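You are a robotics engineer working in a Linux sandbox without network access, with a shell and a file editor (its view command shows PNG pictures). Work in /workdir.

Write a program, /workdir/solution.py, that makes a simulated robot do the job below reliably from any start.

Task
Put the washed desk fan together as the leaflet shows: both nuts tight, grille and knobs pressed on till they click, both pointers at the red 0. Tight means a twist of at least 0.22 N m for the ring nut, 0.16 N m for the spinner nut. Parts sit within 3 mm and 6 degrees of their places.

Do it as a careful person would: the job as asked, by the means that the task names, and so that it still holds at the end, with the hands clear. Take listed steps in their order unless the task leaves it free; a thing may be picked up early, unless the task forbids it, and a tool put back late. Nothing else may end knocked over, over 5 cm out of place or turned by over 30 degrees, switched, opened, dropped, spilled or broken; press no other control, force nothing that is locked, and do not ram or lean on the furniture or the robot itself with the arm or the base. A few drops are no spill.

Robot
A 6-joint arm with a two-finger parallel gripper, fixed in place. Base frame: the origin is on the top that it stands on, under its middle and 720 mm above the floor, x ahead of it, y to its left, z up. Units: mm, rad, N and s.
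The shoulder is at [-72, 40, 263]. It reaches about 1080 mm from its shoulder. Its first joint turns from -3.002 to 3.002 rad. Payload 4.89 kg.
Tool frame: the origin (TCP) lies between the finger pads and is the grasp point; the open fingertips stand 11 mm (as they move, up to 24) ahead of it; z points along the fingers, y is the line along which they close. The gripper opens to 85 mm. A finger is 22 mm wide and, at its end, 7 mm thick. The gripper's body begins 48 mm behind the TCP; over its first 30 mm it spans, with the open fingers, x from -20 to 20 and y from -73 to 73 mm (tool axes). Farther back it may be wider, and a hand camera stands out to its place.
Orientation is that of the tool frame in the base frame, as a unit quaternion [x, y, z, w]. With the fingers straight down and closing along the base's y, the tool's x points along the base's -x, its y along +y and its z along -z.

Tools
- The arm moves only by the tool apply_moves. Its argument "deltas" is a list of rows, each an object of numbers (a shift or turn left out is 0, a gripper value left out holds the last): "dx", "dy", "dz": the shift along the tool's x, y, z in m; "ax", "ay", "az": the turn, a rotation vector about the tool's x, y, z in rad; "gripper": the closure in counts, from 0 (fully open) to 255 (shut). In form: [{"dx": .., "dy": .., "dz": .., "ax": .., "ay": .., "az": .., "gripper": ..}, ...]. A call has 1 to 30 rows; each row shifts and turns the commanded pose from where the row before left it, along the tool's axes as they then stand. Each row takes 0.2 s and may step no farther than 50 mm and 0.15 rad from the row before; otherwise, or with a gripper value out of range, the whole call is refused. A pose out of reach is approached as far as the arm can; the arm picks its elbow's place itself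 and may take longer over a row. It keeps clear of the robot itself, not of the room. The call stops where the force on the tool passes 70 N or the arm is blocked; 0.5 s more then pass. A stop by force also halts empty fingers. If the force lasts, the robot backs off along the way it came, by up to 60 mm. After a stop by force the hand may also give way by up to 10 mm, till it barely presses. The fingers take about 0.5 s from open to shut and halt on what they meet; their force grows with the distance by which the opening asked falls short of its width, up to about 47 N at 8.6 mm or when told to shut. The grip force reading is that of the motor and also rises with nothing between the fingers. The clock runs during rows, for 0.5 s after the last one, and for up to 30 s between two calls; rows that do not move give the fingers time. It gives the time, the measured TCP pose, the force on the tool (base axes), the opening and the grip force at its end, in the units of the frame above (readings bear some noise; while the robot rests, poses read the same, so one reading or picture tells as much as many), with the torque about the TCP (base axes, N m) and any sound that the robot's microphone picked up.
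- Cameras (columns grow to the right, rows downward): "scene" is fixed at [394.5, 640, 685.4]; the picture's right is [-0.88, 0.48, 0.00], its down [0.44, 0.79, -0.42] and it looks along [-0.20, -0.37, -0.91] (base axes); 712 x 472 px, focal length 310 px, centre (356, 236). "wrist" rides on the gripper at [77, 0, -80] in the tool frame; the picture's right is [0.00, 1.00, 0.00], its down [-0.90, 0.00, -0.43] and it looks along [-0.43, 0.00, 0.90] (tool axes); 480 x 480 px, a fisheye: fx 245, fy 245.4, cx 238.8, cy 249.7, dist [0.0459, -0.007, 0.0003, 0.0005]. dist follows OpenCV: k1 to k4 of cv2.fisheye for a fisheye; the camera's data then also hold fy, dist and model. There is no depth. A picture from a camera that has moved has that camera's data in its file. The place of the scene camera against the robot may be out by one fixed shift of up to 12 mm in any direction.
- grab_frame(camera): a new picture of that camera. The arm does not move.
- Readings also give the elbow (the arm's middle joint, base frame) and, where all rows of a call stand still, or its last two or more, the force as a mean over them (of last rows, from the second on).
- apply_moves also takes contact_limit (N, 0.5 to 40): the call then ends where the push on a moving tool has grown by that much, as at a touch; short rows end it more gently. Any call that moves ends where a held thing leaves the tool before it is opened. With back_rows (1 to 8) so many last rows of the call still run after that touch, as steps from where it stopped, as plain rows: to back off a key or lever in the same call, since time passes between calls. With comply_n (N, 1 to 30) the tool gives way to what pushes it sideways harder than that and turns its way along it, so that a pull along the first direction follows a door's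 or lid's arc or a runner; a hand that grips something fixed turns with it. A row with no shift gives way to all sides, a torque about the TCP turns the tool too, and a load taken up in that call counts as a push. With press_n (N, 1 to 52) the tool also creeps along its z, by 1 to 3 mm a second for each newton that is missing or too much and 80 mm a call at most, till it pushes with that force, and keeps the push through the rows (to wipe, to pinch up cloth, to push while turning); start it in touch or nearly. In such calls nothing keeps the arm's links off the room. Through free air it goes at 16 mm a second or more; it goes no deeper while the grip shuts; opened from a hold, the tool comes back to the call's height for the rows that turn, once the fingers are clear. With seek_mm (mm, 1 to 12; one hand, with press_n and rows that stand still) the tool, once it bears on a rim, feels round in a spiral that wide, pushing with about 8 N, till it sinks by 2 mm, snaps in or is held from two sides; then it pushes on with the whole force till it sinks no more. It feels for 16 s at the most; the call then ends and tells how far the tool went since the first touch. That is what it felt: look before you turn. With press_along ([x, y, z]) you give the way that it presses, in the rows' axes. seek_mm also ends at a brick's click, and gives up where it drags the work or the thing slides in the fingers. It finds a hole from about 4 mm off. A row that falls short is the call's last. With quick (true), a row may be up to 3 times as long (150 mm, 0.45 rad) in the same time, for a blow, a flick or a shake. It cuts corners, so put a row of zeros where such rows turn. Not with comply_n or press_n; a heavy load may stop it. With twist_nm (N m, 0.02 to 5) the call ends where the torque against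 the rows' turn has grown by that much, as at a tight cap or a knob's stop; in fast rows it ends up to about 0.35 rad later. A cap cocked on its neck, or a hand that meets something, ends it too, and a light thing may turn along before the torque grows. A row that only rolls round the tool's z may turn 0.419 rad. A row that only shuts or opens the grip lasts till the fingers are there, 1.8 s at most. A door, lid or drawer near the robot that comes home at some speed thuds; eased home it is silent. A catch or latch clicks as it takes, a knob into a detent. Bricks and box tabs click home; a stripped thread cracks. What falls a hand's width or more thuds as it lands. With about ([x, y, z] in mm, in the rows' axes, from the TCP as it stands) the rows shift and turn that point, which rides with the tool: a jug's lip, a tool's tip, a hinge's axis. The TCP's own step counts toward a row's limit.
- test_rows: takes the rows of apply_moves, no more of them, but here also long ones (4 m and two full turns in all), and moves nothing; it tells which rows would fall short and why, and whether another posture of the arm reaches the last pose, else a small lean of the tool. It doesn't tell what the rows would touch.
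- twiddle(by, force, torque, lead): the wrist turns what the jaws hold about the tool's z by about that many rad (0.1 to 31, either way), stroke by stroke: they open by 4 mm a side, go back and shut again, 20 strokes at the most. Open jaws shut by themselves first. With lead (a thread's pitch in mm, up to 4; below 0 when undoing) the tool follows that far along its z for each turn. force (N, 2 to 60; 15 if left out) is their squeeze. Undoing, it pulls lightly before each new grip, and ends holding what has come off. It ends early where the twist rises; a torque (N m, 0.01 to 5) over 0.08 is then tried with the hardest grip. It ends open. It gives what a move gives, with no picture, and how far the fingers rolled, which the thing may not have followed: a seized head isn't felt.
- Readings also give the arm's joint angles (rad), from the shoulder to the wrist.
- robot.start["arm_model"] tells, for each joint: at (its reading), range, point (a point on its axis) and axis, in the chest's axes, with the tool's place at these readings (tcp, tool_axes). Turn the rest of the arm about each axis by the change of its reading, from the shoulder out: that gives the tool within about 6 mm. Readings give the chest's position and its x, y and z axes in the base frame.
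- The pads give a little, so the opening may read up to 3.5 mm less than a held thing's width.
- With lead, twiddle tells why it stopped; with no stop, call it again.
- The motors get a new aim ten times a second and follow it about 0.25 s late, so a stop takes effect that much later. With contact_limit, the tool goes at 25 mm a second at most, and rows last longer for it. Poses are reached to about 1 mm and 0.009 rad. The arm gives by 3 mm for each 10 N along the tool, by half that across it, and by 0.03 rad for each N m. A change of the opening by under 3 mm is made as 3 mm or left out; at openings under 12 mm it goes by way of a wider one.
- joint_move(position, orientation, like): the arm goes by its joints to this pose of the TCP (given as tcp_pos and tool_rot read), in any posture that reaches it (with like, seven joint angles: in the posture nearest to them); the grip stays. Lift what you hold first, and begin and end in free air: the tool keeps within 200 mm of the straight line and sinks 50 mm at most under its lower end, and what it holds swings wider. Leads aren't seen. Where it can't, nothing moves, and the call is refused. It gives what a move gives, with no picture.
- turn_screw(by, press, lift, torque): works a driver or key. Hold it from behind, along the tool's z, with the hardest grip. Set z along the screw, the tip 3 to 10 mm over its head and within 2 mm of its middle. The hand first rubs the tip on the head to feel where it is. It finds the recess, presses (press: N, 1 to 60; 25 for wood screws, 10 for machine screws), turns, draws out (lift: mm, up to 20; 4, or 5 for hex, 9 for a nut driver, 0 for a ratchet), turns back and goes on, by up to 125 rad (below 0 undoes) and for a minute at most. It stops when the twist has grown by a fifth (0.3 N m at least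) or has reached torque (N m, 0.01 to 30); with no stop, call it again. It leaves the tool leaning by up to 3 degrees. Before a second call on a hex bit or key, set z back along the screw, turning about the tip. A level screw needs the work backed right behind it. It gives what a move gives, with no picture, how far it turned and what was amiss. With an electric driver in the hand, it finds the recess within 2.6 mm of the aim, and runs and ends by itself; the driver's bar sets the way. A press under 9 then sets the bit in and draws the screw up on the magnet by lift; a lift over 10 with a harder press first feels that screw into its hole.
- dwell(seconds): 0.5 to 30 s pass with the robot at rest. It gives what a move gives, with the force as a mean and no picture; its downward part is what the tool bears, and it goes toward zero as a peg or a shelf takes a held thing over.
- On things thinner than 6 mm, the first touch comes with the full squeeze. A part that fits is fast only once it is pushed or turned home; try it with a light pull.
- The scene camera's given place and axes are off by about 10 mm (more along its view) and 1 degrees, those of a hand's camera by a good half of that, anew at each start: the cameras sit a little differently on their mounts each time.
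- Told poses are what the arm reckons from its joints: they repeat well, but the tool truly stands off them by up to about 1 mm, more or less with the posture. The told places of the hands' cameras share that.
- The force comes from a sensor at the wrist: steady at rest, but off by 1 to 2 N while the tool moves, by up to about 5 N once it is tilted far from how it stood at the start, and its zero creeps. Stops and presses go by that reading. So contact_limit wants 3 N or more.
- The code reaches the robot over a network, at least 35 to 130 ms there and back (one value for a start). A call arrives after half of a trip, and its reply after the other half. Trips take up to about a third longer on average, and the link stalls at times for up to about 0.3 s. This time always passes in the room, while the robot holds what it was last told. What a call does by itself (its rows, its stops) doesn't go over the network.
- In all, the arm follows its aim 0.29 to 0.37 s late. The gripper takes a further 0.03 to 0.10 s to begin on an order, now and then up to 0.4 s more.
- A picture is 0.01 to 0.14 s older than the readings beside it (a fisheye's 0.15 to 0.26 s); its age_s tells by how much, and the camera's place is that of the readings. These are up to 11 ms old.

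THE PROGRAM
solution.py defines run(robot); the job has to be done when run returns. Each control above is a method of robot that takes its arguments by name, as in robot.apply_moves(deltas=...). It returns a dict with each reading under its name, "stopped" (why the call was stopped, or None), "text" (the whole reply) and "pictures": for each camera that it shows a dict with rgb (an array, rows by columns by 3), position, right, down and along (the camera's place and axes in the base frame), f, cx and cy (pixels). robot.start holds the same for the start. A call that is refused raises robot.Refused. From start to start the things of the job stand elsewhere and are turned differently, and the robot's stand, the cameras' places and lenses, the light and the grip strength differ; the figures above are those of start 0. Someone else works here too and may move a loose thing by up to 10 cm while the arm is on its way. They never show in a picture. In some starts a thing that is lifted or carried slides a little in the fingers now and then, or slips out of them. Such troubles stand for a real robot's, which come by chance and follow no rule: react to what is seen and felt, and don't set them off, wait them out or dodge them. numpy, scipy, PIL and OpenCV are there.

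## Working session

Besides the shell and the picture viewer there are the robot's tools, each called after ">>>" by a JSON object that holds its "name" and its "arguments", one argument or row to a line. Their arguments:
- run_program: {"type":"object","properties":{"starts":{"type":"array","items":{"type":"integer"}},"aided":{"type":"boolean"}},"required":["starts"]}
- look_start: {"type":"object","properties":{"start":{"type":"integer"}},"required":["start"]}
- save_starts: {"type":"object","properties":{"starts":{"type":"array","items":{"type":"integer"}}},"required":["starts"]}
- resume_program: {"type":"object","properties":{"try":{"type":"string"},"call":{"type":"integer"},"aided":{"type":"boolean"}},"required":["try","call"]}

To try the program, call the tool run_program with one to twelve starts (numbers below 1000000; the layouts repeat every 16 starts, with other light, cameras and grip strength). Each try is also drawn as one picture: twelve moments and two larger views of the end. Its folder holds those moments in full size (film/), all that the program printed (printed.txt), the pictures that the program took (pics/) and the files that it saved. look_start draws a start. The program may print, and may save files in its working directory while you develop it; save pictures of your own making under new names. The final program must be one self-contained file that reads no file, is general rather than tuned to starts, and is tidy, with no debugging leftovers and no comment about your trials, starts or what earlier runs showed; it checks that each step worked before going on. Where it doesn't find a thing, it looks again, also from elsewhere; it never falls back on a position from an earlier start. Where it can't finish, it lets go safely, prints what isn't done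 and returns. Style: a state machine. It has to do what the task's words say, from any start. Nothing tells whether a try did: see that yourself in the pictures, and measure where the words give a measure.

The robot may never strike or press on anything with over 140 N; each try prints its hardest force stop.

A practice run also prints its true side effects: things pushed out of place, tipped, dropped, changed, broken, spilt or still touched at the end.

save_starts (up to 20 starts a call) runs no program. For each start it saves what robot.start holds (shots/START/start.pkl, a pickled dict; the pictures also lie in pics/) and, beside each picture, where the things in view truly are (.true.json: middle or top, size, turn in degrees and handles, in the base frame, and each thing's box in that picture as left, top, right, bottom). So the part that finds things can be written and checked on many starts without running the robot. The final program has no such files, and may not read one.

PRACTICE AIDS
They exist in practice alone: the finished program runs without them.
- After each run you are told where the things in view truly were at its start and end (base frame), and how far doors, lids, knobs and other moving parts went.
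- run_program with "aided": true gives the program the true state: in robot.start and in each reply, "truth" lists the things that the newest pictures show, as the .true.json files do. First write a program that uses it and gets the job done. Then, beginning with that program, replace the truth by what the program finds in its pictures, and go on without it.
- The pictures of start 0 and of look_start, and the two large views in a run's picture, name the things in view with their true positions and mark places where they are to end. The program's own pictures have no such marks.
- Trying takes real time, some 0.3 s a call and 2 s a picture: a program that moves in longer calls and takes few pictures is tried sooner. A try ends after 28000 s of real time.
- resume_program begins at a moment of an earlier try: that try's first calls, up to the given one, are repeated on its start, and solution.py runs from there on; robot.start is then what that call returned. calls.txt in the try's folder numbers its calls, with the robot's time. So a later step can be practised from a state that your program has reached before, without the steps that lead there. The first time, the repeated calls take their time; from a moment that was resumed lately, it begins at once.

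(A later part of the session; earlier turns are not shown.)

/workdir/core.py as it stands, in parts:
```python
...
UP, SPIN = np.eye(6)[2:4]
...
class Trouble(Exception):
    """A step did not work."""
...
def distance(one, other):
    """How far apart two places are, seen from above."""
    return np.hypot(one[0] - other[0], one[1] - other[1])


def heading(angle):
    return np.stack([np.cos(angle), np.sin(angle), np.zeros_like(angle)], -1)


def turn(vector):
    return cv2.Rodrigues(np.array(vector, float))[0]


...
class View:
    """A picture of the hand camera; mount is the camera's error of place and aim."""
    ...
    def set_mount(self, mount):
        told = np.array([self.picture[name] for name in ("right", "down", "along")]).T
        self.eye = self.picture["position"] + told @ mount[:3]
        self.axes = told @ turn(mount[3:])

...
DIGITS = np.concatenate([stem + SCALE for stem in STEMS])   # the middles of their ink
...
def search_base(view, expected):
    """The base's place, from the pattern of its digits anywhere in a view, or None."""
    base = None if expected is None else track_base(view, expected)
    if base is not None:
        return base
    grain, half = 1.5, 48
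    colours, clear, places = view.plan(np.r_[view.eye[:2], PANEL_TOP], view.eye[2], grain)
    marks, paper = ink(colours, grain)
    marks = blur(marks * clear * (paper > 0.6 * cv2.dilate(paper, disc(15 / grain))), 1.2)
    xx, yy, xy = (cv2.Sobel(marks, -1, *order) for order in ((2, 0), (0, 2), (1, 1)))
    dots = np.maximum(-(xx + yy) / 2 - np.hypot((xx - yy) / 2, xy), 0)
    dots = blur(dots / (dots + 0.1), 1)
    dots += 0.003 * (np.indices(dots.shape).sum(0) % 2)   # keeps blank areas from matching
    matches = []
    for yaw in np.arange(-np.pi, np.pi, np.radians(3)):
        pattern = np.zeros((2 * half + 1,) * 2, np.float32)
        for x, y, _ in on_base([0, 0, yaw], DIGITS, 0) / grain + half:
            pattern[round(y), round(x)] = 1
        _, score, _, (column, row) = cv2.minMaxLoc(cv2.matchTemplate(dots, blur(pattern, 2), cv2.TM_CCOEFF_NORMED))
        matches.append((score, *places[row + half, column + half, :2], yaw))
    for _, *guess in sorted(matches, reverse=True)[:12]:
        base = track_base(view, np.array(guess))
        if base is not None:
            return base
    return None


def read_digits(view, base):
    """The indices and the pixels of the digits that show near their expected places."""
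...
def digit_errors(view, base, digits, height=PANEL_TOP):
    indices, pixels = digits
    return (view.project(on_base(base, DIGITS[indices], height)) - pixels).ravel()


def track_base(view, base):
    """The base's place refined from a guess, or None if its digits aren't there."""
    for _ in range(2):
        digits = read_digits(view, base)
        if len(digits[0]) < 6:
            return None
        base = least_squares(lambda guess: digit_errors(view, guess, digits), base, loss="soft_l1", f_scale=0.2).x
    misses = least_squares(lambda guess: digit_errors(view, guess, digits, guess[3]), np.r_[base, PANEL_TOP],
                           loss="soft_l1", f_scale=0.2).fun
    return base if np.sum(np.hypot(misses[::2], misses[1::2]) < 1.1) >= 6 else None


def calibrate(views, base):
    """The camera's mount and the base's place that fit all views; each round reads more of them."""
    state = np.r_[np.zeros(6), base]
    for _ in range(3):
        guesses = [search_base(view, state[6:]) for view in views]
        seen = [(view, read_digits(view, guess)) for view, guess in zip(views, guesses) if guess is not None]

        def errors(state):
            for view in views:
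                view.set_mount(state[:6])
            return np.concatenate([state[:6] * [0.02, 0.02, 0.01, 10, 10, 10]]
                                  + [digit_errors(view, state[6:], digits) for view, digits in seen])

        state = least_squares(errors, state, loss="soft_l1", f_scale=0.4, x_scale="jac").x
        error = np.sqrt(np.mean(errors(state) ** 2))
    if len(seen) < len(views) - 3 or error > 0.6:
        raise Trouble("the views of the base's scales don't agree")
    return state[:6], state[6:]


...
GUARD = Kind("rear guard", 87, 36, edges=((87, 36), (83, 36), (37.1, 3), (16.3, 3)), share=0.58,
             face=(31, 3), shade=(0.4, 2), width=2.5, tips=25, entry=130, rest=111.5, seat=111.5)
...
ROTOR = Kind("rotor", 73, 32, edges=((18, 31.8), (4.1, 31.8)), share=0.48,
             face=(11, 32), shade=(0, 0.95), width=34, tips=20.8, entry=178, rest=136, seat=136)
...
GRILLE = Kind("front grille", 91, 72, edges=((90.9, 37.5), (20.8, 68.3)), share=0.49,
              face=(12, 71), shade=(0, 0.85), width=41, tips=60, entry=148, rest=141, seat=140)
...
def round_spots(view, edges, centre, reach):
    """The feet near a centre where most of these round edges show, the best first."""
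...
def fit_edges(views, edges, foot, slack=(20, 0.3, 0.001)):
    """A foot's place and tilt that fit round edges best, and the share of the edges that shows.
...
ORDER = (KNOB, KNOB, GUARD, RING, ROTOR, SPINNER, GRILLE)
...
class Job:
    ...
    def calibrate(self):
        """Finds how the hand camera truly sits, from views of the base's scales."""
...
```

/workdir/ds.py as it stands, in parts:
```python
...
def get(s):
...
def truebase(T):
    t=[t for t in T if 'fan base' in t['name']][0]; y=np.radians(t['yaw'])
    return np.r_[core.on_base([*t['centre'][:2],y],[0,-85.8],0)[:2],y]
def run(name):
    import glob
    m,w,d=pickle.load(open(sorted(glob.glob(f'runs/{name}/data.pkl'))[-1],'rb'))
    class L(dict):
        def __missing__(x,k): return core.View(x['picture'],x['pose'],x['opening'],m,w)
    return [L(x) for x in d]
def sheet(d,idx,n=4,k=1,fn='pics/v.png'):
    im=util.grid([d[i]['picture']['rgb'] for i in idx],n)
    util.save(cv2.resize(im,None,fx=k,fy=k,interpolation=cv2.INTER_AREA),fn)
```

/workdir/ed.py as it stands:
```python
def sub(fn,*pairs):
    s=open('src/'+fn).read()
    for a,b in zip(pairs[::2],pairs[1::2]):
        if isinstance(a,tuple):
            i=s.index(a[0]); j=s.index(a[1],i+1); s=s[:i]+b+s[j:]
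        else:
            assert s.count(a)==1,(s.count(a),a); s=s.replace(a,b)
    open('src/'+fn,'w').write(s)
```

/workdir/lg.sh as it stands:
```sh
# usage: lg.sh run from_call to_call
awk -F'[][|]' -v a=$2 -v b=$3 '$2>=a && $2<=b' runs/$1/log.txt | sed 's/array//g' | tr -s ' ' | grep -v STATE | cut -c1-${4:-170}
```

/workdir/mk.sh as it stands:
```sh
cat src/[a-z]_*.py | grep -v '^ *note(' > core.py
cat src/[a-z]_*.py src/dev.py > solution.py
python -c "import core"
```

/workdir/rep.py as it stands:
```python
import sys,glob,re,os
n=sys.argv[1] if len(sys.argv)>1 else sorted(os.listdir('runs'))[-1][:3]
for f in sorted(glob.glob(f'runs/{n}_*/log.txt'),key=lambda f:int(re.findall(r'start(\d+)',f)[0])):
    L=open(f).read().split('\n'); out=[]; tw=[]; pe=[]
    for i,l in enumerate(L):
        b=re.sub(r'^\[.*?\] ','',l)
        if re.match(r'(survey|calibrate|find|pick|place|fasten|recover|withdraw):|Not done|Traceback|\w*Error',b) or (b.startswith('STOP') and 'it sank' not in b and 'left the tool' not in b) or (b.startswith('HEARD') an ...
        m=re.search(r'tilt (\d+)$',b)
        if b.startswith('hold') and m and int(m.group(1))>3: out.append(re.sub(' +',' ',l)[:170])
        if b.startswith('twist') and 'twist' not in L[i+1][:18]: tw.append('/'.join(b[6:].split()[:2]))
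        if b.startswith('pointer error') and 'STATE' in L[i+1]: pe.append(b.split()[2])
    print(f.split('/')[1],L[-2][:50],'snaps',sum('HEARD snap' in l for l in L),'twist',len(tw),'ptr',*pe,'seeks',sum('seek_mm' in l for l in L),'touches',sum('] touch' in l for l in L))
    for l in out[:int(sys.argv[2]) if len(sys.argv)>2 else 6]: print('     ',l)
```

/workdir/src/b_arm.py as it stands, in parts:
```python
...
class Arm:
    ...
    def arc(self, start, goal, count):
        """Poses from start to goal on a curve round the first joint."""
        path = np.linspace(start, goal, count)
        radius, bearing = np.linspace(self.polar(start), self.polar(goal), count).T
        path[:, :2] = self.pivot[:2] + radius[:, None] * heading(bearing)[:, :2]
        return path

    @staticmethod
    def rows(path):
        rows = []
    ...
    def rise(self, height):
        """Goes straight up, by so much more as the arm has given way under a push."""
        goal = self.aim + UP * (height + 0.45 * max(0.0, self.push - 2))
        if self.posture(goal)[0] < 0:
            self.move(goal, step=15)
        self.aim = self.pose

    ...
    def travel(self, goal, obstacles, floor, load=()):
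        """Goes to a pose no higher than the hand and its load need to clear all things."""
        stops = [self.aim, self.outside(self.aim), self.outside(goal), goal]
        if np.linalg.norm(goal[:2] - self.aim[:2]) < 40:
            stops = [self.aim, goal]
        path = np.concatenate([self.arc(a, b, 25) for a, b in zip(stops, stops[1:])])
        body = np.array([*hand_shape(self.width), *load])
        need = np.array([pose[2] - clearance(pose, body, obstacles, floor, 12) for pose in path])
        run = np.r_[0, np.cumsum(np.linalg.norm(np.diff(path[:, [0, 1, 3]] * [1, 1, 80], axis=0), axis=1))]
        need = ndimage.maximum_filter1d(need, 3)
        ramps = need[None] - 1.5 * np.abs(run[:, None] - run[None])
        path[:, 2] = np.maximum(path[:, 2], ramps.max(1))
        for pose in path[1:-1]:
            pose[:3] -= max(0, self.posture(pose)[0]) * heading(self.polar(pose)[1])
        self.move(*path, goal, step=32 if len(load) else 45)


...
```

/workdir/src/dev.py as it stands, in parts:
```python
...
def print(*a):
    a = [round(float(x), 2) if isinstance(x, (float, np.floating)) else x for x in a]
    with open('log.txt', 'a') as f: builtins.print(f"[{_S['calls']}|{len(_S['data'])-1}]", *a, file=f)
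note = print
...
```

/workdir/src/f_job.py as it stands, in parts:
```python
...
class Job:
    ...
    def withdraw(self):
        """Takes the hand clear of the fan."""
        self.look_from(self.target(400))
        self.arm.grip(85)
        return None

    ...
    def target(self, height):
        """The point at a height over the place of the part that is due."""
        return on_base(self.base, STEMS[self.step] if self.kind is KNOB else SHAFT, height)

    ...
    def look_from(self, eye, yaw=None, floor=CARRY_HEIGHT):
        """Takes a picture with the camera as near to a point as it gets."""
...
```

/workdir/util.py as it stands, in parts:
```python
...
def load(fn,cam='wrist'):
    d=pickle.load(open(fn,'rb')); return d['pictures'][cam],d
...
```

```bash
cd /workdir && python rep.py 034 14; grep -n -E "PERTURB|hold |touch|rim " runs/034_start55/log.txt | sed 's/  */ /g' | cut -c1-200 | head -24
```

```text
034_start54  snaps 3 twist 8 ptr 1.0 -0.89 seeks 2 touches 7
      [375|73] Traceback (most recent call last):
      IndexError: tuple index out of range
034_start55 [383|142] Not done: ring nut, rotor, spinner nut,  snaps 2 twist 0 ptr 0.9 -0.9 seeks 2 touches 3
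      [142|35] place: the fan is no longer where it was
      [177|50] survey: the fan's base is nowhere to be seen
      [210|65] survey: the fan's base is nowhere to be seen
      [243|80] survey: the fan's base is nowhere to be seen
      [276|95] survey: the fan's base is nowhere to be seen
      [309|110] survey: the fan's base is nowhere to be seen
      [342|125] survey: the fan's base is nowhere to be seen
      [375|140] survey: the fan's base is nowhere to be seen
      [381|142] fasten: the fan is no longer where it was
      [383|142] Not done: ring nut, rotor, spinner nut, front grille
034_start56 [439|160] Not done: ring nut, rotor, spinner nut,  snaps 2 twist 0 ptr 0.78 0.65 seeks 0 touches 3
      [125|28] place: stopped in row 5: the held thing left the tool; the commanded pose is now the m
      [171|40] place: the fan is no longer where it was
      [206|55] survey: the fan's base is nowhere to be seen
      [239|70] survey: the fan's base is nowhere to be seen
      [272|85] survey: the fan's base is nowhere to be seen
      [305|100] survey: the fan's base is nowhere to be seen
      [338|115] survey: the fan's base is nowhere to be seen
      [371|130] survey: the fan's base is nowhere to be seen
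      [404|145] survey: the fan's base is nowhere to be seen
      [437|160] survey: the fan's base is nowhere to be seen
      [439|160] Not done: ring nut, rotor, spinner nut, front grille
034_start57  snaps 3 twist 6 ptr -0.62 0.75 seeks 6 touches 9
      [225|48] hold [545.73 290.72 196.65] [-0.18 -0.21 1.15] [0. 0.] 0.45 target [502.75 284.37] T[544.8 291.4 189. ] yaw 176.0 tilt 7
      [227|49] hold [506.46 284.91 197.33] [-2.99 -0.94 0.8 ] [-0. 0.] 0.54 target [502.81 284.38] T[502.8 285.4 191. ] yaw 176.0 tilt 7
      [229|50] hold [503.26 284.8 197.25] [-0.5 0.25 0.18] [-0. 0.] 0.54 target [502.71 284.41] T[498.8 284.4 191. ] yaw 176.0 tilt 7
      [231|51] hold [503.73 285. 184.16] [-0.48 -0.04 1.08] [-0. 0.] 0.59 target [502.71 284.41] T[498.8 284.4 179. ] yaw 176.0 tilt 7
      [241|52] hold [503.3 284.68 196.62] [-1.09 0.17 1.53] [-0. 0.] 0.78 target [502.9 284.25] T[497.7 284.3 195. ] yaw 175.0 tilt 6
      [243|53] hold [504.09 284.29 183.47] [-1.13 -0.05 1.65] [-0. 0.] 0.8 target [502.9 284.25] T[497.7 283.3 183. ] yaw 175.0 tilt 6
      [253|54] hold [503.16 284.42 197.57] [-0.45 -0.05 0.39] [0. 0.] 0.78 target [502.9 284.5] T[496.8 283.4 198. ] yaw 176.0 tilt 6
      [255|55] hold [503.74 284.49 184.21] [-0.4 -0.31 0.55] [0. 0.] 0.8 target [502.9 284.5] T[496.7 283.3 185. ] yaw 175.0 tilt 6
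      [351|70] pick: stopped in row 8: the held thing left the tool; the commanded pose is now the me
      [397|80] Traceback (most recent call last):
      IndexError: tuple index out of range
14:[33|11] PERTURB 0 [-39.18 43.54 -0.04]
16:[37|13] hold [521.79 426.23 60.14] [ 0.55 0.33 -0.18] [-0. 0.] 0.7 target [521.76 425.45] T[522. 425. 60.] yaw 173.0 tilt 0
17:[39|14] hold [522.02 425.2 47.52] [ 0.12 -0.46 -0.28] [0. 0.] 0.71 target [521.76 425.45] T[522. 424. 47.] yaw 173.0 tilt 0
18:[43|14] touch [521.72 425.5 38.72] [-0.6, -0.3, 0.3]
38:[73|19] PERTURB 1 [-39.34 -24.45 -0.12]
40:[77|21] hold [438.37 435.92 61.55] [ 0.87 1.02 -0.92] [-0. 0.] 0.78 target [438.37 434.87] T[438. 435. 61.] yaw 175.0 tilt 0
41:[79|22] hold [438.03 434.36 47.43] [-0.06 -0.34 -0.18] [0. 0.] 0.78 target [438.37 434.87] T[438. 434. 47.] yaw 175.0 tilt 0
42:[83|22] touch [438.2 434.21 38.73] [-0.6, -0.6, 1.0]
61:[115|28] PERTURB 2 [ 42.31 -22.5 -0.09]
63:[117|29] hold [497.43 290.07 197.05] [1.11 0.07 0.94] [-0. -0.01] 0.79 target [466.74 310.62] T[497. 290. 196.] yaw 122.0 tilt 1
64:[119|30] hold [465.44 311.07 198.31] [-0.25 0.04 -0.38] [0.01 0.01] 0.83 target [466.96 310.49] T[466. 311. 198.] yaw 122.0 tilt 1
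65:[121|31] hold [467.5 310.36 136.27] [-0.19 0.18 0.47] [0. 0.] 0.8 target [466.96 310.49] T[467. 311. 137.] yaw 122.0 tilt 0
66:[125|31] touch [466.31 310.91 110.77] [0.0, 0.5, 1.0]
75:[140|34] PERTURB 3 [-94.32 -3.58 0. ]
77:[142|35] rim [ 0.86 -2.14 0.08] 0.36
80:[148|36] rim [-1.51 0.44 0.09] 0.3
82:[150|37] rim [ 0.94 -1.21 -0.01] 0.26
83:[152|38] rim [-0.78 0.92 0.06] 0.29
84:[154|39] rim [208.52 65.81 0.02] 0.29
85:[156|40] rim [277.42 28.95 0.01] 0.39
86:[158|41] rim [199.55 60.28 0.01] 0.41
87:[160|42] rim [288.4 93.28 0.06] 0.35
88:[162|43] rim [-0.5 1.15 0.05] 0.28
89:[164|44] rim [0.1 2.28 0. ] 0.28
```

```bash
cd /workdir && python - <<'EOF'
import ds,numpy as np
for s in (55,56,57):
    d=ds.run(f'034_start{s}'); last=None
    for i,x in enumerate(d):
        if any('fan base' in t['name'] for t in x['truth']):
            b=ds.truebase(x['truth'])
            if last is None or np.hypot(*(b-last)[:2])>6: print(s,i,x['step'],x['tag'],b,x['base'],x['pose'][:4]); last=b
EOF
```

```text
55 0 0 run run survey look_from [478.97 430.33   3.04] None [199.5  429.6  289.3    1.57]
55 35 3 run run place line_up [429.   376.8    3.14] [385.7  426.41   3.03] [372.7  306.4  224.9    0.47]
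56 0 0 run run survey look_from [453.5  434.79   3.12] None [199.6  429.7  290.     1.57]
56 40 3 run run place line_up [436.99 375.75   3.11] [393.   439.23  -3.16] [390.9  319.4  224.4    0.47]
57 0 0 run run survey look_from [474.97 200.67   0.1 ] None [199.6  429.7  290.3    1.57]
57 48 4 run run place line_up [498.01 165.25  -0.03] [557.5  170.94   0.1 ] [545.6 290.4 241.9   0.3]
```

```bash
cd /workdir && python - <<'EOF'
from ed import sub
sub('f_job.py','        self.look_from(self.target(400))\n','        self.arm.rise(100)\n')
sub('b_arm.py',
'''        """Poses from start to goal on a curve round the first joint."""
''','''        """Poses from start to goal on a curve round the first joint, climbing early and sinking late."""
''',
'''heading(bearing)[:, :2]
        return path
''','''heading(bearing)[:, :2]
        climb = np.linspace(0, 4 * distance(start, goal), count)
        path[:, 2] = np.clip(np.minimum(start[2] + climb, goal[2] + climb[::-1]), path[:, 2], path[:, 2].max())
        return path
''',
'''        """Goes to a pose no higher than the hand and its load need to clear all things."""''',
'''        """Goes to a pose on a way high enough for the hand and its load to clear all things."""''')
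EOF
sh mk.sh
```

```text
(no output)
```

>>> {"name": "run_program", "arguments": {
  "starts": [55,56,57,58,59,60],
  "aided": true
}}

```text
start 55: the program ran to its end; ended at 961 s after 399 calls; force stops 0; side effects: none; picture: runs/035_start55/film.png
truly, at the start (base frame, mm): desk fan base middle [470.0, 345.0, 89.0], turned 174.0 degrees; rear guard middle [824.0, 283.0, 22.0], turned 126.0 degrees; three-winged rotor middle [263.0, 441.0, 20.0], turned -159.0 degrees; pointer knob middle [818.0, 449.0, 14.0], turned -176.0 degrees; pointer knob middle [767.0, 506.0, 14.0], turned 146.0 degrees; ring nut middle [683.0, 488.0, 12.0], turned -162.0 degrees; spinner nut middle [109.0, 481.0, 13.0], turned -14.0 degrees; front grille middle [149.0, 286.0, 40.0], turned -179.0 degrees; desk fan leaflet middle [451.0, 2.0, 133.0], turned -175.0 degrees
truly, at the end (base frame, mm): desk fan base middle [465.0, 340.0, 89.0], turned 169.0 degrees; rear guard middle [459.0, 307.0, 130.0], turned 119.0 degrees; three-winged rotor middle [457.0, 312.0, 152.0], turned 180.0 degrees; pointer knob middle [441.0, 433.0, 38.0], turned 168.0 degrees; pointer knob middle [523.0, 417.0, 38.0], turned 169.0 degrees; ring nut middle [459.0, 307.0, 123.0], turned 104.0 degrees; front grille middle [459.0, 307.0, 176.0], turned 143.0 degrees; desk fan leaflet middle [451.0, 2.0, 133.0], turned -175.0 degrees; teal parts tray middle [197.0, 352.0, 7.0], turned -179.0 degrees

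start 56: the program ran to its end; ended at 912 s after 378 calls; force stops 0; side effects: none; picture: runs/035_start56/film.png
truly, at the start (base frame, mm): desk fan base middle [452.0, 349.0, 89.0], turned 179.0 degrees; rear guard middle [692.0, 269.0, 22.0], turned 54.0 degrees; three-winged rotor middle [249.0, 423.0, 20.0], turned -163.0 degrees; pointer knob middle [871.0, 436.0, 14.0], turned -80.0 degrees; pointer knob middle [739.0, 454.0, 14.0], turned 168.0 degrees; ring nut middle [656.0, 468.0, 12.0], turned 140.0 degrees; spinner nut middle [55.0, 463.0, 13.0], turned -65.0 degrees; front grille middle [124.0, 276.0, 40.0], turned 177.0 degrees; desk fan leaflet middle [556.0, -58.0, 133.0], turned 178.0 degrees; blue parts tray middle [751.0, 326.0, 7.0], turned 177.0 degrees
truly, at the end (base frame, mm): desk fan base middle [448.0, 345.0, 89.0], turned 175.0 degrees; rear guard middle [445.0, 312.0, 130.0], turned 63.0 degrees; three-winged rotor middle [443.0, 316.0, 152.0], turned -172.0 degrees; pointer knob middle [413.0, 434.0, 38.0], turned 175.0 degrees; pointer knob middle [497.0, 428.0, 38.0], turned 174.0 degrees; ring nut middle [445.0, 312.0, 123.0], turned 52.0 degrees; front grille middle [445.0, 312.0, 176.0], turned 157.0 degrees; teal parts tray middle [177.0, 338.0, 7.0], turned 177.0 degrees

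start 57: the program ran to its end; ended at 976 s after 383 calls; force stops 0; side effects: none; picture: runs/035_start57/film.png
truly, at the start (base frame, mm): desk fan base middle [466.0, 286.0, 89.0], turned 6.0 degrees; rear guard middle [760.0, 236.0, 22.0], turned -2.0 degrees; three-winged rotor middle [249.0, 427.0, 20.0], turned -158.0 degrees; pointer knob middle [919.0, 396.0, 10.0], turned -144.0 degrees; pointer knob middle [767.0, 454.0, 14.0], turned -177.0 degrees; ring nut middle [643.0, 438.0, 12.0], turned -140.0 degrees; spinner nut middle [71.0, 456.0, 13.0], turned -11.0 degrees; front grille middle [138.0, 270.0, 40.0], turned -178.0 degrees; teal parts tray middle [186.0, 336.0, 7.0], turned -178.0 degrees
truly, at the end (base frame, mm): desk fan base middle [460.0, 284.0, 89.0], turned 7.0 degrees; rear guard middle [455.0, 316.0, 130.0], turned -161.0 degrees; three-winged rotor middle [453.0, 321.0, 152.0], turned -173.0 degrees; pointer knob middle [428.0, 193.0, 38.0], turned 7.0 degrees; ring nut middle [456.0, 317.0, 123.0], turned -162.0 degrees; front grille middle [455.0, 316.0, 176.0], turned 151.0 degrees; teal parts tray middle [186.0, 336.0, 7.0], turned -178.0 degrees

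start 58: the program ran to its end; ended at 989 s after 394 calls; force stops 0; side effects: none; picture: runs/035_start58/film.png
truly, at the start (base frame, mm): desk fan base middle [485.0, 365.0, 89.0], turned 176.0 degrees; rear guard middle [828.0, 283.0, 22.0], turned -174.0 degrees; three-winged rotor middle [270.0, 409.0, 20.0], turned -167.0 degrees; pointer knob middle [898.0, 454.0, 14.0], turned 149.0 degrees; pointer knob middle [704.0, 460.0, 14.0], turned 26.0 degrees; ring nut middle [663.0, 344.0, 12.0], turned -176.0 degrees; spinner nut middle [98.0, 401.0, 13.0], turned -79.0 degrees; front grille middle [136.0, 270.0, 40.0], turned 173.0 degrees; desk fan leaflet middle [497.0, -53.0, 133.0], turned 172.0 degrees
truly, at the end (base frame, mm): desk fan base middle [483.0, 361.0, 89.0], turned 172.0 degrees; rear guard middle [479.0, 327.0, 130.0], turned -175.0 degrees; three-winged rotor middle [477.0, 333.0, 152.0], turned 174.0 degrees; pointer knob middle [453.0, 453.0, 38.0], turned 172.0 degrees; pointer knob middle [537.0, 441.0, 38.0], turned 173.0 degrees; ring nut middle [478.0, 328.0, 123.0], turned 25.0 degrees; front grille middle [479.0, 327.0, 176.0], turned 152.0 degrees; teal parts tray middle [193.0, 329.0, 7.0], turned 173.0 degrees

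start 59: the program ran to its end; ended at 957 s after 406 calls; force stops 0; side effects: none; picture: runs/035_start59/film.png
truly, at the start (base frame, mm): desk fan base middle [419.0, 276.0, 89.0], turned -3.0 degrees; rear guard middle [780.0, 302.0, 22.0], turned 174.0 degrees; three-winged rotor middle [210.0, 423.0, 20.0], turned -162.0 degrees; pointer knob middle [863.0, 490.0, 14.0], turned -33.0 degrees; pointer knob middle [694.0, 460.0, 14.0], turned -57.0 degrees; ring nut middle [610.0, 430.0, 12.0], turned 89.0 degrees; spinner nut middle [41.0, 453.0, 13.0], turned 113.0 degrees; front grille middle [89.0, 273.0, 40.0], turned 178.0 degrees; teal parts tray middle [141.0, 337.0, 7.0], turned 178.0 degrees
truly, at the end (base frame, mm): desk fan base middle [412.0, 278.0, 89.0], turned -3.0 degrees; rear guard middle [414.0, 311.0, 130.0], turned -1.0 degrees; three-winged rotor middle [412.0, 316.0, 152.0], turned 176.0 degrees; pointer knob middle [449.0, 189.0, 38.0], turned -3.0 degrees; pointer knob middle [366.0, 194.0, 38.0], turned -2.0 degrees; ring nut middle [413.0, 311.0, 123.0], turned 85.0 degrees; spinner nut middle [413.0, 311.0, 177.0], turned 37.0 degrees; front grille middle [414.0, 311.0, 176.0], turned 151.0 degrees; teal parts tray middle [141.0, 337.0, 7.0], turned 178.0 degrees
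truly, parts that move: pedal bin lid turns from 0 (shut) to 94 (open) degrees: -0 at the start, -0 to -0 on the way, -0 at the end

start 60: the program ran to its end; ended at 991 s after 433 calls; force stops 0; side effects: none; picture: runs/035_start60/film.png
truly, at the start (base frame, mm): desk fan base middle [425.0, 356.0, 89.0], turned -170.0 degrees; rear guard middle [756.0, 258.0, 22.0], turned 174.0 degrees; three-winged rotor middle [207.0, 431.0, 20.0], turned -160.0 degrees; pointer knob middle [841.0, 521.0, 10.0], turned -133.0 degrees; pointer knob middle [767.0, 402.0, 14.0], turned 170.0 degrees; ring nut middle [608.0, 391.0, 12.0], turned 40.0 degrees; spinner nut middle [15.0, 469.0, 13.0], turned -103.0 degrees; front grille middle [90.0, 277.0, 40.0], turned -180.0 degrees; desk fan leaflet middle [472.0, -31.0, 133.0], turned -176.0 degrees; blue parts tray middle [704.0, 340.0, 7.0], turned 165.0 degrees
truly, at the end (base frame, mm): desk fan base middle [422.0, 351.0, 89.0], turned -176.0 degrees; rear guard middle [424.0, 318.0, 130.0], turned -155.0 degrees; three-winged rotor middle [422.0, 322.0, 152.0], turned -167.0 degrees; pointer knob middle [374.0, 435.0, 38.0], turned -176.0 degrees; pointer knob middle [458.0, 441.0, 38.0], turned -177.0 degrees; ring nut middle [425.0, 318.0, 123.0], turned 114.0 degrees; front grille middle [424.0, 318.0, 176.0], turned 155.0 degrees; desk fan leaflet middle [472.0, -31.0, 133.0], turned -176.0 degrees; blue parts tray middle [704.0, 340.0, 7.0], turned 165.0 degrees
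truly, parts that move: pedal bin lid turns from 0 (shut) to 94 (open) degrees: -0 at the start, -0 to -0 on the way, -0 at the end
```

```bash
cd /workdir && cp src/dev_plain.txt src/dev.py && sh mk.sh && python rep.py 035 8; grep -h -B3 "STOP.*left the tool" runs/03[2-5]*/log.txt | grep -E "STOP|gripped|weight" | sed 's/  */ /g; s/the held thing left.*measured//' | cut -c1-150 | grep STOP
```

```text
035_start55 [399|83] The fan is put together. snaps 3 twist 6 ptr 0.81 0.8 seeks 1 touches 7
      [78|20] pick: the knob is no longer where it was
      [249|56] place: the fan is no longer where it was
035_start56 [378|73] The fan is put together. snaps 3 twist 7 ptr 0.74 1.02 seeks 0 touches 7
035_start57 [383|78] The fan is put together. snaps 3 twist 7 ptr -0.77 0.55 seeks 1 touches 7
      [116|27] place: stopped in row 4: the held thing left the tool; the commanded pose is now the m
      [140|34] hold [460.09 319.57 192.7 ] [-2.4 0.23 4.34] [0.02 0.05] 0.42 target [462.58 320.27] T[461. 317. 171.] yaw -161.0 tilt 5
      [142|35] hold [462.42 320.53 194.89] [-0.72 0.07 3.49] [-0.01 0.02] 0.41 target [462.55 319.82] T[464. 318. 177.] yaw -161.0 tilt 7
      [144|36] hold [464.24 317.41 133.38] [2.48 1.71 3.34] [-0.05 -0.07] 0.85 target [462.55 319.82] T[463. 318. 124.] yaw -160.0 tilt 5
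035_start58 [394|82] The fan is put together. snaps 3 twist 9 ptr -1.63 -0.56 seeks 1 touches 7
      [22|9] calibrate: the views of the base's scales don't agree
035_start59 [406|77] The fan is put together. snaps 3 twist 9 ptr -0.83 -0.22 seeks 1 touches 9
035_start60 [433|81] The fan is put together. snaps 3 twist 8 ptr 1.2 0.23 seeks 1 touches 7
      [384|71] place: the hand can't get there
[218|45] STOP stopped in row 5:  one [298.3, 379.8, 137.0]
[125|28] STOP stopped in row 5:  one [731.4, 343.1, 159.8]
[351|70] STOP stopped in row 8:  one [137.6, 269.6, 99.4]
[116|27] STOP stopped in row 4:  one [783.8, 312.9, 140.0]
```

```bash
cd /workdir && sh lg.sh 035_start57 108 156 190; sh lg.sh 035_start58 0 50 190; python - <<'EOF'
import ds
d=ds.run('035_start57'); ds.sheet(d,[33,34,35,36],4,0.8)
EOF
```

```text
[108|27] foot [760.16 236.02 3.67] 0.87 -0.52 0.0 T[760. 236. 4.] yaw -2.0 tilt 0
[113|27] gripped [ 0.14 -0.03 -0.77 -0. -0. -0. ] 3.3 [ 0.14 -84.91 48.27]
[114|27] weight 0.8
[114|27] PERTURB 2 [-82.67 32.89 -0.13]
[116|27] STOP stopped in row 4: the held thing left the tool; the commanded pose is now the measured one [783.8, 312.9, 140.0]
[116|27] place: stopped in row 4: the held thing left the tool; the commanded pose is now the measured one
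[131|33] foot [765.48 235.41 3.75] 0.86 -0.52 0.0 T[765. 236. 4.] yaw 3.0 tilt 0
[136|33] gripped [ 0.32 0.18 -0.15 -0. -0. 0. ] 2.4 [ -0.02 -85.27 48.74]
[137|33] weight 1.0
[140|34] hold [460.09 319.57 192.7 ] [-2.4 0.23 4.34] [0.02 0.05] 0.42 target [462.58 320.27] T[461. 317. 171.] yaw -161.0 tilt 5
[142|35] hold [462.42 320.53 194.89] [-0.72 0.07 3.49] [-0.01 0.02] 0.41 target [462.55 319.82] T[464. 318. 177.] yaw -161.0 tilt 7
[144|36] hold [464.24 317.41 133.38] [2.48 1.71 3.34] [-0.05 -0.07] 0.85 target [462.55 319.82] T[463. 318. 124.] yaw -160.0 tilt 5
[146|37] hold [462.59 318.3 133.72] [0.05 1.19 2.79] [-0.04 0.01] 0.82 target [462.55 319.82] T[463. 319. 129.] yaw -161.0 tilt 3
[150|37] touch [462.64 319.11 110.52] [-0.1, -0.2, 1.9]
[154|38] in place [462.01 318.98 111.53] [462.43 320.28 111.5 ] T[462. 319. 112.] yaw -161.0 tilt 0
[22|9] views 7 9.54
[22|9] views 8 0.19
[22|9] views 9 8.49
[22|9] calibrate: the views of the base's scales don't agree
[46|19] views 8 9.08
[46|19] views 9 0.22
[46|19] views 9 0.22
[46|19] cal [-2.02 -2.36 -6.66 -1.59 2.7 14.44] [491.81 450.73 3.07] [177.18 182.93 185.61] [533.69 447.56 0. ]
[46|19] {'front grille': [([136.43, 269.83, 3.69])], 'rear guard': [([827.75, 282.73, 4. ])], 'rotor': [([273.41, 404.44, 4. ])], 'ring nut': [([662.97, 343.36, 3.96])], 'spinner nut': [([ 9
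[49|20] clutter [10. 10. 10. 10. 9. 7. 2. 1. 1. 1. 0. 0. 0. 1. 5. 8. 9. 10.]
```

View /workdir/pics/v.png

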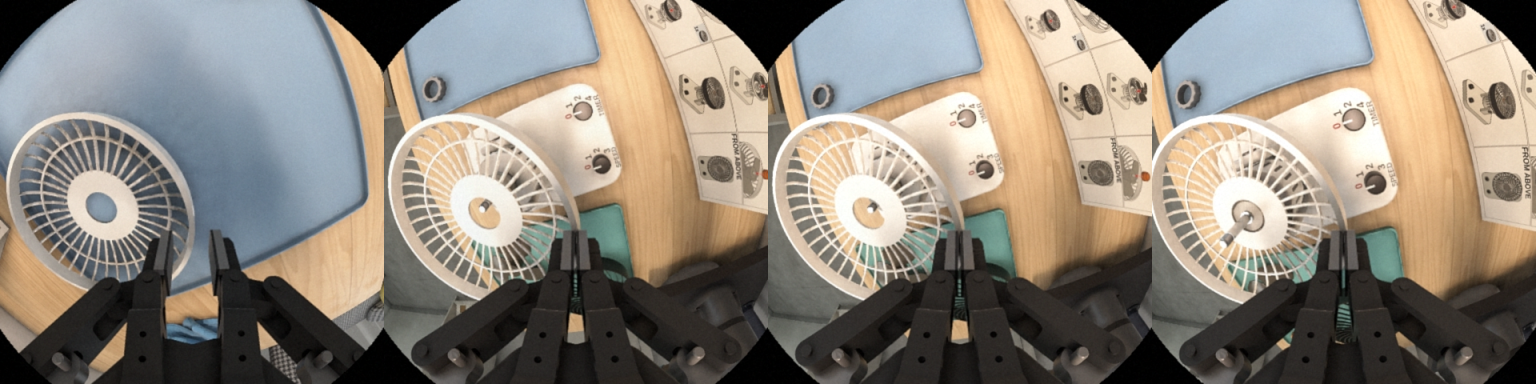

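```bash
cd /workdir && python - <<'EOF'
import ds,numpy as np,time
from core import *
d=ds.run('035_start57')
for i in (34,35,36,37):
    x=d[i]; v=x['view']; h=x['held']
    t=[t for t in x['truth'] if 'guard' in t['name']][0]; print(i,h,t['centre'],t['foot_top_z'],t['tilt'])
    for s in (0,4,8,12,16,20):
        f,tl,sh=fit_edges([v],GUARD.edges,h-UP[:3]*s,(1,4,0.1)); 
        sp=round_spots(v,GUARD.edges,h-UP[:3]*s,9)[0]; g,tg,sg=fit_edges([v],GUARD.edges,sp,(1,4,0.1))
        print('   ',s,f,tl,round(sh,2),'|',g,tg,round(sg,2))
d=ds.run('035_start58')
views=[View(x['picture'],x['pose'],x['opening'],np.zeros(6)) for x in d[3:10]+d[:3]]
print(d[3]['base'])
for v in views: print(search_base(v,d[3]['base']))
EOF
```

```text
34 [462.44 319.22 197.06] [461.0, 317.0, 200.0] [171.0, 229.0] 5
    0 [462.8  318.93 198.17] [-0.04  0.01] 0.29 | [464.67 318.41 197.59] [ 0.02 -0.01] 0.38
    4 [460.09 319.57 192.7 ] [0.02 0.05] 0.42 | [462.76 312.93 194.74] [-0.02  0.04] 0.34
    8 [462.21 319.34 187.63] [-0. -0.] 0.38 | [462.06 313.79 188.04] [-0.04  0.05] 0.44
    12 [462.02 318.91 184.19] [-0.02 -0.01] 0.37 | [460.46 315.58 180.99] [-0.02  0.03] 0.59
    16 [460.61 316.83 181.38] [ 0.01 -0.  ] 0.47 | [460.64 314.88 180.81] [-0.04  0.03] 0.58
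    20 [460.64 315.59 180.15] [-0.03  0.03] 0.55 | [460.51 315.63 181.23] [-0.09  0.01] 0.84
35 [462.95 320.49 198.42] [464.0, 318.0, 206.0] [177.0, 234.0] 7
    0 [462.68 321.27 198.84] [0.03 0.02] 0.38 | [459.54 312.39 199.63] [-0.01  0.04] 0.32
    4 [462.42 320.53 194.89] [-0.01  0.02] 0.41 | [462.42 320.53 194.89] [-0.01  0.02] 0.41
    8 [463.1  319.91 190.27] [-0.03 -0.  ] 0.39 | [463.74 316.63 186.75] [-0.03 -0.  ] 0.55
    12 [463.92 317.39 186.66] [-0.09 -0.03] 0.53 | [464.16 315.68 186.15] [-0.05 -0.01] 0.5
    16 [464.09 315.96 185.55] [-0.05 -0.01] 0.52 | [464.17 315.61 185.9 ] [-0.05 -0.02] 0.56
    20 [462.61 318.01 182.16] [-0.02  0.02] 0.36 | [461.97 319.41 180.94] [-0.03 -0.01] 0.43
36 [462.01 319.71 136.53] [463.0, 318.0, 152.0] [124.0, 181.0] 5
    0 [464.24 317.41 133.38] [-0.05 -0.07] 0.85 | [464.47 316.49 133.19] [ 0.01 -0.06] 0.56
    4 [464.28 317.32 133.42] [-0.05 -0.07] 0.82 | [464.45 316.87 132.89] [ 0.01 -0.05] 0.57
    8 [464.28 317.34 133.38] [-0.05 -0.07] 0.82 | [464.27 317.42 133.29] [-0.05 -0.07] 0.81
    12 [462.62 319.59 128.55] [0.03 0.01] 0.46 | [462.38 321.76 126.94] [ 0.02 -0.06] 0.49
    16 [460.78 320.03 123.22] [-0.04  0.1 ] 0.33 | [459.64 324.42 122.36] [ 0.04 -0.01] 0.36
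    20 [463.56 320.   113.92] [-0.02 -0.03] 0.3 | [457.63 326.41 118.3 ] [-0.06  0.03] 0.3
37 [462.82 319.4  136.53] [463.0, 319.0, 152.0] [129.0, 176.0] 3
    0 [462.59 318.27 133.76] [-0.04  0.01] 0.82 | [462.84 317.49 133.39] [0.01 0.02] 0.58
    4 [462.59 318.3  133.72] [-0.04  0.01] 0.82 | [462.58 318.29 133.73] [-0.04  0.01] 0.82
    8 [462.71 318.17 132.83] [0.02 0.02] 0.57 | [462.54 318.48 133.52] [-0.04  0.01] 0.81
    12 [461.35 320.02 129.31] [0.03 0.05] 0.48 | [460.37 323.7  126.55] [ 0.03 -0.  ] 0.47
    16 [462.52 317.67 119.58] [-0.04  0.01] 0.39 | [459.95 326.97 126.18] [-0.01  0.01] 0.41
    20 [462.88 318.88 118.08] [-0.03  0.01] 0.36 | [455.93 326.72 119.83] [-0.07  0.1 ] 0.34
[405.52 464.19   3.04]
[486.7  452.42   3.08]
[486.85 451.14   3.08]
[492.21 447.77   3.08]
[491.04 449.3    3.08]
None
None
[494.54 451.5    3.07]
[405.52 464.19   3.04]
[491.18 453.83   3.09]
None
```

```bash
cd /workdir && python - <<'EOF'
from ed import sub
sub('d_base.py',
'''        base = track_base(view, np.array(guess))
''','''        base = track_base(view, np.array(guess), least=7 if expected is None else 6)
''',
'''def track_base(view, base):
    """The base's place refined from a guess, or None if its digits aren't there."""''',
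'''def track_base(view, base, least=6):
    """The base's place refined from a guess, or None if too few of its digits are there."""''',
'if len(digits[0]) < 6:','if len(digits[0]) < least:',
'< 1.1) >= 6 else','< 1.1) >= least else',
('    for _ in range(3):\n        guesses','    return state[:6], state[6:]'),
'''    for loss in ("soft_l1", "cauchy", "cauchy"):
        guesses = [search_base(view, state[6:]) for view in views]
        seen = [(view, read_digits(view, guess)) for view, guess in zip(views, guesses) if guess is not None]

        def errors(state):
            for view in views:
                view.set_mount(state[:6])
            return np.concatenate([state[:6] * [0.02, 0.02, 0.01, 10, 10, 10]]
                                  + [digit_errors(view, state[6:], digits) for view, digits in seen])

        state = least_squares(errors, state, loss=loss, f_scale=0.4, x_scale="jac").x
        agreeing = np.sum(np.abs(errors(state)[6:]) < 0.7) / DIGITS.size
        note('   views', len(seen), agreeing)
    if agreeing < 0.55 * len(views):
        raise Trouble("the views of the base's scales don't agree")
''')
EOF
sh mk.sh; cat > t18.py <<'EOF'
import ds,util,core,numpy as np,glob,re,collections,sys,multiprocessing as mp,cv2,pickle,time
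from core import *
cv2.setNumThreads(1)
def one(r):
    d=ds.run(r[5:]); m=pickle.load(open(r+'/data.pkl','rb'))[0]
    views=[View(x['picture'],x['pose'],x['opening'],np.zeros(6)) for x in d[3:10]+d[:3]]
    tb=ds.truebase(d[3]['truth'])
    f=[search_base(v,None) for v in views[7:]]
    s=' '.join('-' if b is None else str(round(distance(b,tb))) for b in f)
    try:
        m2,b=calibrate(views,d[3]['base'])
        n=sum(np.sum(np.abs(digit_errors(v,b,g))<0.7) for v in views for g in [read_digits(v,b)] if len(g[0])>=6)/16
        return f'{r[5:]} first {s} | dm {np.abs(m2-m)[:3].max():.2f} db {distance(b,tb):.1f} n {n:.1f}'
    except Trouble as e: return f'{r[5:]} first {s} | {e}'
if __name__=='__main__':
    R=[r for p in sys.argv[1:] for r in sorted(glob.glob(f'runs/{p}_*'))]
    print(*mp.Pool(2).map(one,R),sep='\n')
EOF
OMP_NUM_THREADS=1 python t18.py 035 033 032; python - <<'EOF'
import glob,re
for f in sorted(glob.glob('/workdir/runs/03[1235]*/log.txt')):
    st=None
    for l in open(f):
        m=re.search(r'STATE \w+ (\d)',l)
        if m: st=m.group(1)
        m=re.search(r'\] (0\.\d+) target',l)
        if m and float(m.group(1))<0.55: print(f.split('/')[-2],st,re.sub(' +',' ',l.strip())[:170])
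EOF
```

```text
035_start55 first 9 8 16 | dm 0.01 db 1.1 n 10.0
035_start56 first 11 11 10 | dm 0.03 db 0.3 n 9.9
035_start57 first - 4 3 | dm 0.00 db 0.0 n 9.0
035_start58 first - 3 - | dm 0.18 db 0.8 n 7.8
035_start59 first - 6 - | dm 0.02 db 0.3 n 8.6
035_start60 first 7 3 - | dm 0.02 db 0.8 n 8.9
033_start44 first 8 6 - | dm 0.03 db 0.7 n 9.9
033_start45 first - 10 - | dm 0.05 db 1.2 n 8.5
033_start46 first 1 7 13 | dm 0.03 db 1.0 n 9.8
033_start47 first 10 8 9 | dm 0.02 db 0.5 n 10.0
033_start48 first - 3 - | dm 0.01 db 0.7 n 8.7
033_start49 first 4 5 6 | dm 0.01 db 0.8 n 9.9
033_start50 first - 6 - | dm 0.11 db 0.3 n 7.4
033_start51 first 8 5 2 | dm 0.00 db 0.5 n 10.0
033_start52 first 6 7 8 | dm 0.04 db 0.3 n 9.9
033_start53 first 22 15 9 | dm 0.02 db 0.3 n 9.8
032_start17 first 8 10 14 | dm 0.03 db 0.8 n 9.9
032_start36 first 8 6 10 | dm 0.08 db 1.0 n 9.6
032_start37 first 15 10 5 | dm 0.03 db 1.0 n 9.9
032_start38 first 14 11 11 | dm 0.01 db 0.4 n 10.0
032_start39 first 7 7 7 | dm 0.01 db 1.3 n 9.8
032_start40 first 9 5 3 | dm 0.02 db 0.9 n 10.0
032_start41 first - 9 14 | dm 0.02 db 0.6 n 9.4
032_start42 first 11 4 12 | dm 0.00 db 1.5 n 9.7
032_start43 first - 10 - | dm 0.02 db 0.2 n 8.8
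032_start46 first 1 7 13 | dm 0.01 db 1.1 n 9.6
031_start17 5 [249|53] hold [478.41 334.52 199.25] [-0.11 -1.14 -0.38] [ 0. -0.] 0.53 target [477.61 333.68] T[478. 334. 201.] yaw -140.0 tilt 0
031_start28 3 [138|34] hold [431.08 322.84 137.1 ] [-0.05 0.14 0.16] [0. 0.] 0.54 target [431.01 323.1 ] T[431. 323. 136.] yaw 126.0 tilt 0
031_start34 5 [314|70] hold [460.65 288.22 186.05] [ 0.46 -0.33 -0.95] [ 0. -0.] 0.53 target [460.93 289.1 ] T[462. 289. 185.] yaw 29.0 tilt 0
031_start35 5 [262|58] hold [467.7 234.55 198.36] [-0.41 -0.29 1.25] [0. 0.] 0.54 target [466.76 233.18] T[468. 234. 199.] yaw 172.0 tilt 0
035_start55 5 [301|69] hold [459.73 308.98 199.32] [ 0.43 0.38 -0.25] [ 0. -0.] 0.49 target [460.35 308.89] T[461. 309. 198.] yaw -82.0 tilt 0
035_start55 5 [303|70] hold [460.79 308.87 184.26] [ 0.22 -0.46 0.56] [ 0. -0.] 0.47 target [460.35 308.89] T[462. 310. 183.] yaw -82.0 tilt 0
035_start57 2 [140|34] hold [460.09 319.57 192.7 ] [-2.4 0.23 4.34] [0.02 0.05] 0.42 target [462.58 320.27] T[461. 317. 171.] yaw -161.0 tilt 5
035_start57 2 [142|35] hold [462.42 320.53 194.89] [-0.72 0.07 3.49] [-0.01 0.02] 0.41 target [462.55 319.82] T[464. 318. 177.] yaw -161.0 tilt 7
```

```bash
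cd /workdir && cat > t19.py <<'EOF'
import ds,util,core,numpy as np,glob,re,collections,sys,multiprocessing as mp,cv2,time
from core import *
cv2.setNumThreads(1)
def one(r):
    d=ds.run(r[5:]); out=[]
    for i,x in enumerate(d):
        if not x['tag'].endswith('line_up') or x.get('held') is None: continue
        k=ORDER[x['step']]; v=x['view']; h=x['held']
        T=[t for t in x['truth'] if k.name in t['name']]
        if not T: continue
        t=min(T,key=lambda t:distance(t['centre'],h)); c=np.array(t['centre'])-[0,0,k.height/2]
        if k is ROTOR: c+=turn([0,0,np.radians(t['yaw'])])@[-2.1,4.5,0]
        slack=(1,4,0.1 if k in (GUARD,GRILLE) else 0.001); res=[]
        for new in (0,1):
            t0=time.time()
            if new:
                spots=[h-UP[:3]*s for s in range(-4,21 if k is GUARD else 9,4)]
                spots+=[o for s in spots for o in round_spots(v,k.edges,s,9)[:1]]
            else:
                spots=[h-UP[:3]*s for s in (0,-4,4,8)]; spots+=round_spots(v,k.edges,h,9)[:1]
            fits=[fit_edges([v],k.edges,s,slack) for s in spots]
            f,tl,sh=max(fits,key=lambda fit:fit[2]-np.abs(fit[0]-h)@[0.01,0.01,0.005])
            res+=[distance(f,c),abs(f[2]-c[2]),sh,time.time()-t0]
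        out.append((k.name,*res))
    return out
if __name__=='__main__':
    R=[r for p in sys.argv[1:] for r in sorted(glob.glob(f'runs/{p}_*'))]
    O=sum(mp.Pool(2).map(one,R),[]); C=collections.defaultdict(list)
    for o in O: C[o[0]].append(o[1:])
    for k in sorted(C): print(k,len(C[k])); print(np.percentile(C[k],[0,50,95,100],axis=0))
EOF
OMP_NUM_THREADS=1 python t19.py 035 033 032
```

```text
front grille 50
[[0.07 0.01 0.66 0.15 0.07 0.01 0.66 0.38]
 [0.62 0.35 0.87 0.23 0.63 0.35 0.87 0.49]
 [1.12 1.03 0.92 0.27 1.13 1.03 0.92 0.56]
 [1.21 1.08 0.93 0.37 1.21 1.08 0.93 0.58]]
knob 105
[[0.11 0.01 0.59 0.07 0.11 0.01 0.59 0.14]
 [0.56 0.43 0.74 0.11 0.56 0.4  0.74 0.2 ]
 [1.31 1.11 0.86 0.14 1.38 1.11 0.86 0.23]
 [1.53 1.7  0.97 0.15 1.61 1.98 0.97 0.25]]
rear guard 76
[[ 0.07  0.02  0.41  0.24  0.07  0.02  0.55  1.21]
 [ 0.51  0.63  0.88  0.31  0.57  0.65  0.88  1.51]
 [ 1.13  1.28  0.93  0.4   1.13  1.24  0.93  1.71]
 [ 2.98 10.7   0.95  0.42  1.45  1.82  0.95  1.84]]
ring nut 58
[[0.07 0.   0.58 0.12 0.07 0.   0.58 0.23]
 [0.56 0.49 0.69 0.15 0.58 0.54 0.69 0.29]
 [0.97 1.16 0.78 0.18 1.21 1.22 0.8  0.33]
 [1.47 1.4  0.8  0.19 1.66 1.5  0.81 0.35]]
rotor 58
[[0.11 0.01 0.64 0.09 0.11 0.01 0.64 0.15]
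 [0.65 0.81 0.96 0.12 0.65 0.81 0.96 0.21]
 [1.44 1.88 1.   0.15 1.44 1.88 1.   0.24]
 [1.6  2.03 1.   0.17 1.6  2.03 1.   0.27]]
spinner nut 66
[[ 0.12  0.    0.47  0.11  0.12  0.    0.47  0.17]
 [ 0.75  0.54  0.66  0.14  0.75  0.54  0.67  0.24]
 [ 1.34  1.68  0.79  0.17  1.47  1.82  0.79  0.28]
 [ 5.74  2.63  0.83  0.18  3.17 11.69  0.83  0.29]]
```

```bash
cd /workdir && python - <<'EOF'
import glob,re,numpy as np
for f in sorted(glob.glob('/workdir/runs/03[1235]*/log.txt')):
    st=None
    for l in open(f):
        m=re.search(r'STATE \w+ (\d)',l)
        if m: st=m.group(1)
        m=re.search(r'hold \[(.*?)\].*T\[(.*?)\]',l)
        if m:
            a,b=(np.array(g.split(),float) for g in m.groups())
            if np.hypot(*(a-b)[:2])>2: print(f.split('/')[-2],st,re.sub(' +',' ',l.strip())[:170])
EOF
grep -E "touch|turned|pulled|seek|comply|hold " runs/035_start59/log.txt | sed 's/  */ /g' | cut -c1-170 | tail -22
```

```text
035_start57 2 [140|34] hold [460.09 319.57 192.7 ] [-2.4 0.23 4.34] [0.02 0.05] 0.42 target [462.58 320.27] T[461. 317. 171.] yaw -161.0 tilt 5
035_start57 2 [142|35] hold [462.42 320.53 194.89] [-0.72 0.07 3.49] [-0.01 0.02] 0.41 target [462.55 319.82] T[464. 318. 177.] yaw -161.0 tilt 7
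035_start60 5 [278|60] hold [419.63 317.99 184.87] [6.75 0.56 0.21] [0. 0.] 0.58 target [426.18 320.36] T[425. 320. 187.] yaw -80.0 tilt 0
[167|39] hold [420.21 311.21 136.85] [-0.36 0.45 0.77] [-0. 0.] 0.63 target [419.82 310.6 ] T[420. 311. 136.] yaw 100.0 tilt 0
[171|39] touch [419.61 310.61 122.55] [0.4, -0.2, 0.1]
[267|54] hold [455.82 265.78 196.78] [-0.3 0.42 0.4 ] [0. 0.] 0.92 target [415.82 310.56] T[454.8 265.4 197. ] yaw 176.0 tilt 0
[269|55] hold [416.39 310.79 197.65] [-0.1 0.09 -0.07] [-0. 0.] 0.96 target [416.12 310.34] T[415.8 310.4 198. ] yaw 176.0 tilt 0
[271|56] hold [415.86 309.82 185.07] [ 0.12 -0.25 0.18] [ 0. -0.] 0.98 target [416.12 310.34] T[414.8 309.4 186. ] yaw 176.0 tilt 0
[275|56] touch [415.96 309.62 167.17] [0.8, 0.6, -0.1]
[276|56] {'comply_n': 2} [416.06 309.62 167.17] [-0.8, -0.1, 5.0]
[277|56] {'seek_mm': 4} [416.36 310.4 135.18] [0.3, 0.5, 0.0]
[294|60] hold [394.05 333.63 197.02] [ 0.38 0.27 -0.39] [ 0. -0.] 0.61 target [415.9 310.43] T[395. 334. 196.] yaw 32.0 tilt 0
[296|61] hold [416.06 310.11 197.25] [-0.47 0.08 0.58] [-0. 0.] 0.62 target [416.06 310.33] T[416. 310. 197.] yaw 32.0 tilt 0
[298|62] hold [415.41 309.86 186.11] [ 0.8 0.02 -1.16] [ 0. -0.] 0.63 target [416.06 310.33] T[416. 310. 184.] yaw 32.0 tilt 0
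[302|62] touch [416.41 310.35 179.41] [0.0, 0.8, 0.2]
[304|62] turned [416.48 309.79 179.51] [0.5, -0.9, 7.0]
[305|62] pulled 4.6 [0.2, 0.0, -0.8]
[308|63] hold [416. 310.52 196.36] [-0.42 -0.34 0.65] [-0. -0.] 0.65 target [415.89 310.27] T[417. 311. 195.] yaw 32.0 tilt 1
[310|64] hold [415.91 310.53 185.65] [ 0.07 0.05 -0.19] [ 0. -0.] 0.66 target [415.89 310.27] T[417. 311. 184.] yaw 32.0 tilt 1
[314|64] touch [415.51 310.33 178.85] [0.2, 0.4, -0.7]
[316|64] turned [415.92 310.59 176.35] [3.7, 4.4, 3.0]
[317|64] pulled 0.6 [3.0, 4.8, -8.7]
[383|75] hold [413.38 312. 205.22] [-0.27 0.47 -0.68] [-0. 0.01] 0.85 target [413.64 311.42] T[413. 312. 205.] yaw 151.0 tilt 0
[385|76] hold [413.75 311.25 155.21] [ 0. -0.04 -0.09] [-0. -0.] 0.89 target [413.64 311.42] T[413. 311. 154.] yaw 151.0 tilt 1
[389|76] touch [413.66 311.48 142.01] [0.8, 0.6, -0.4]
```

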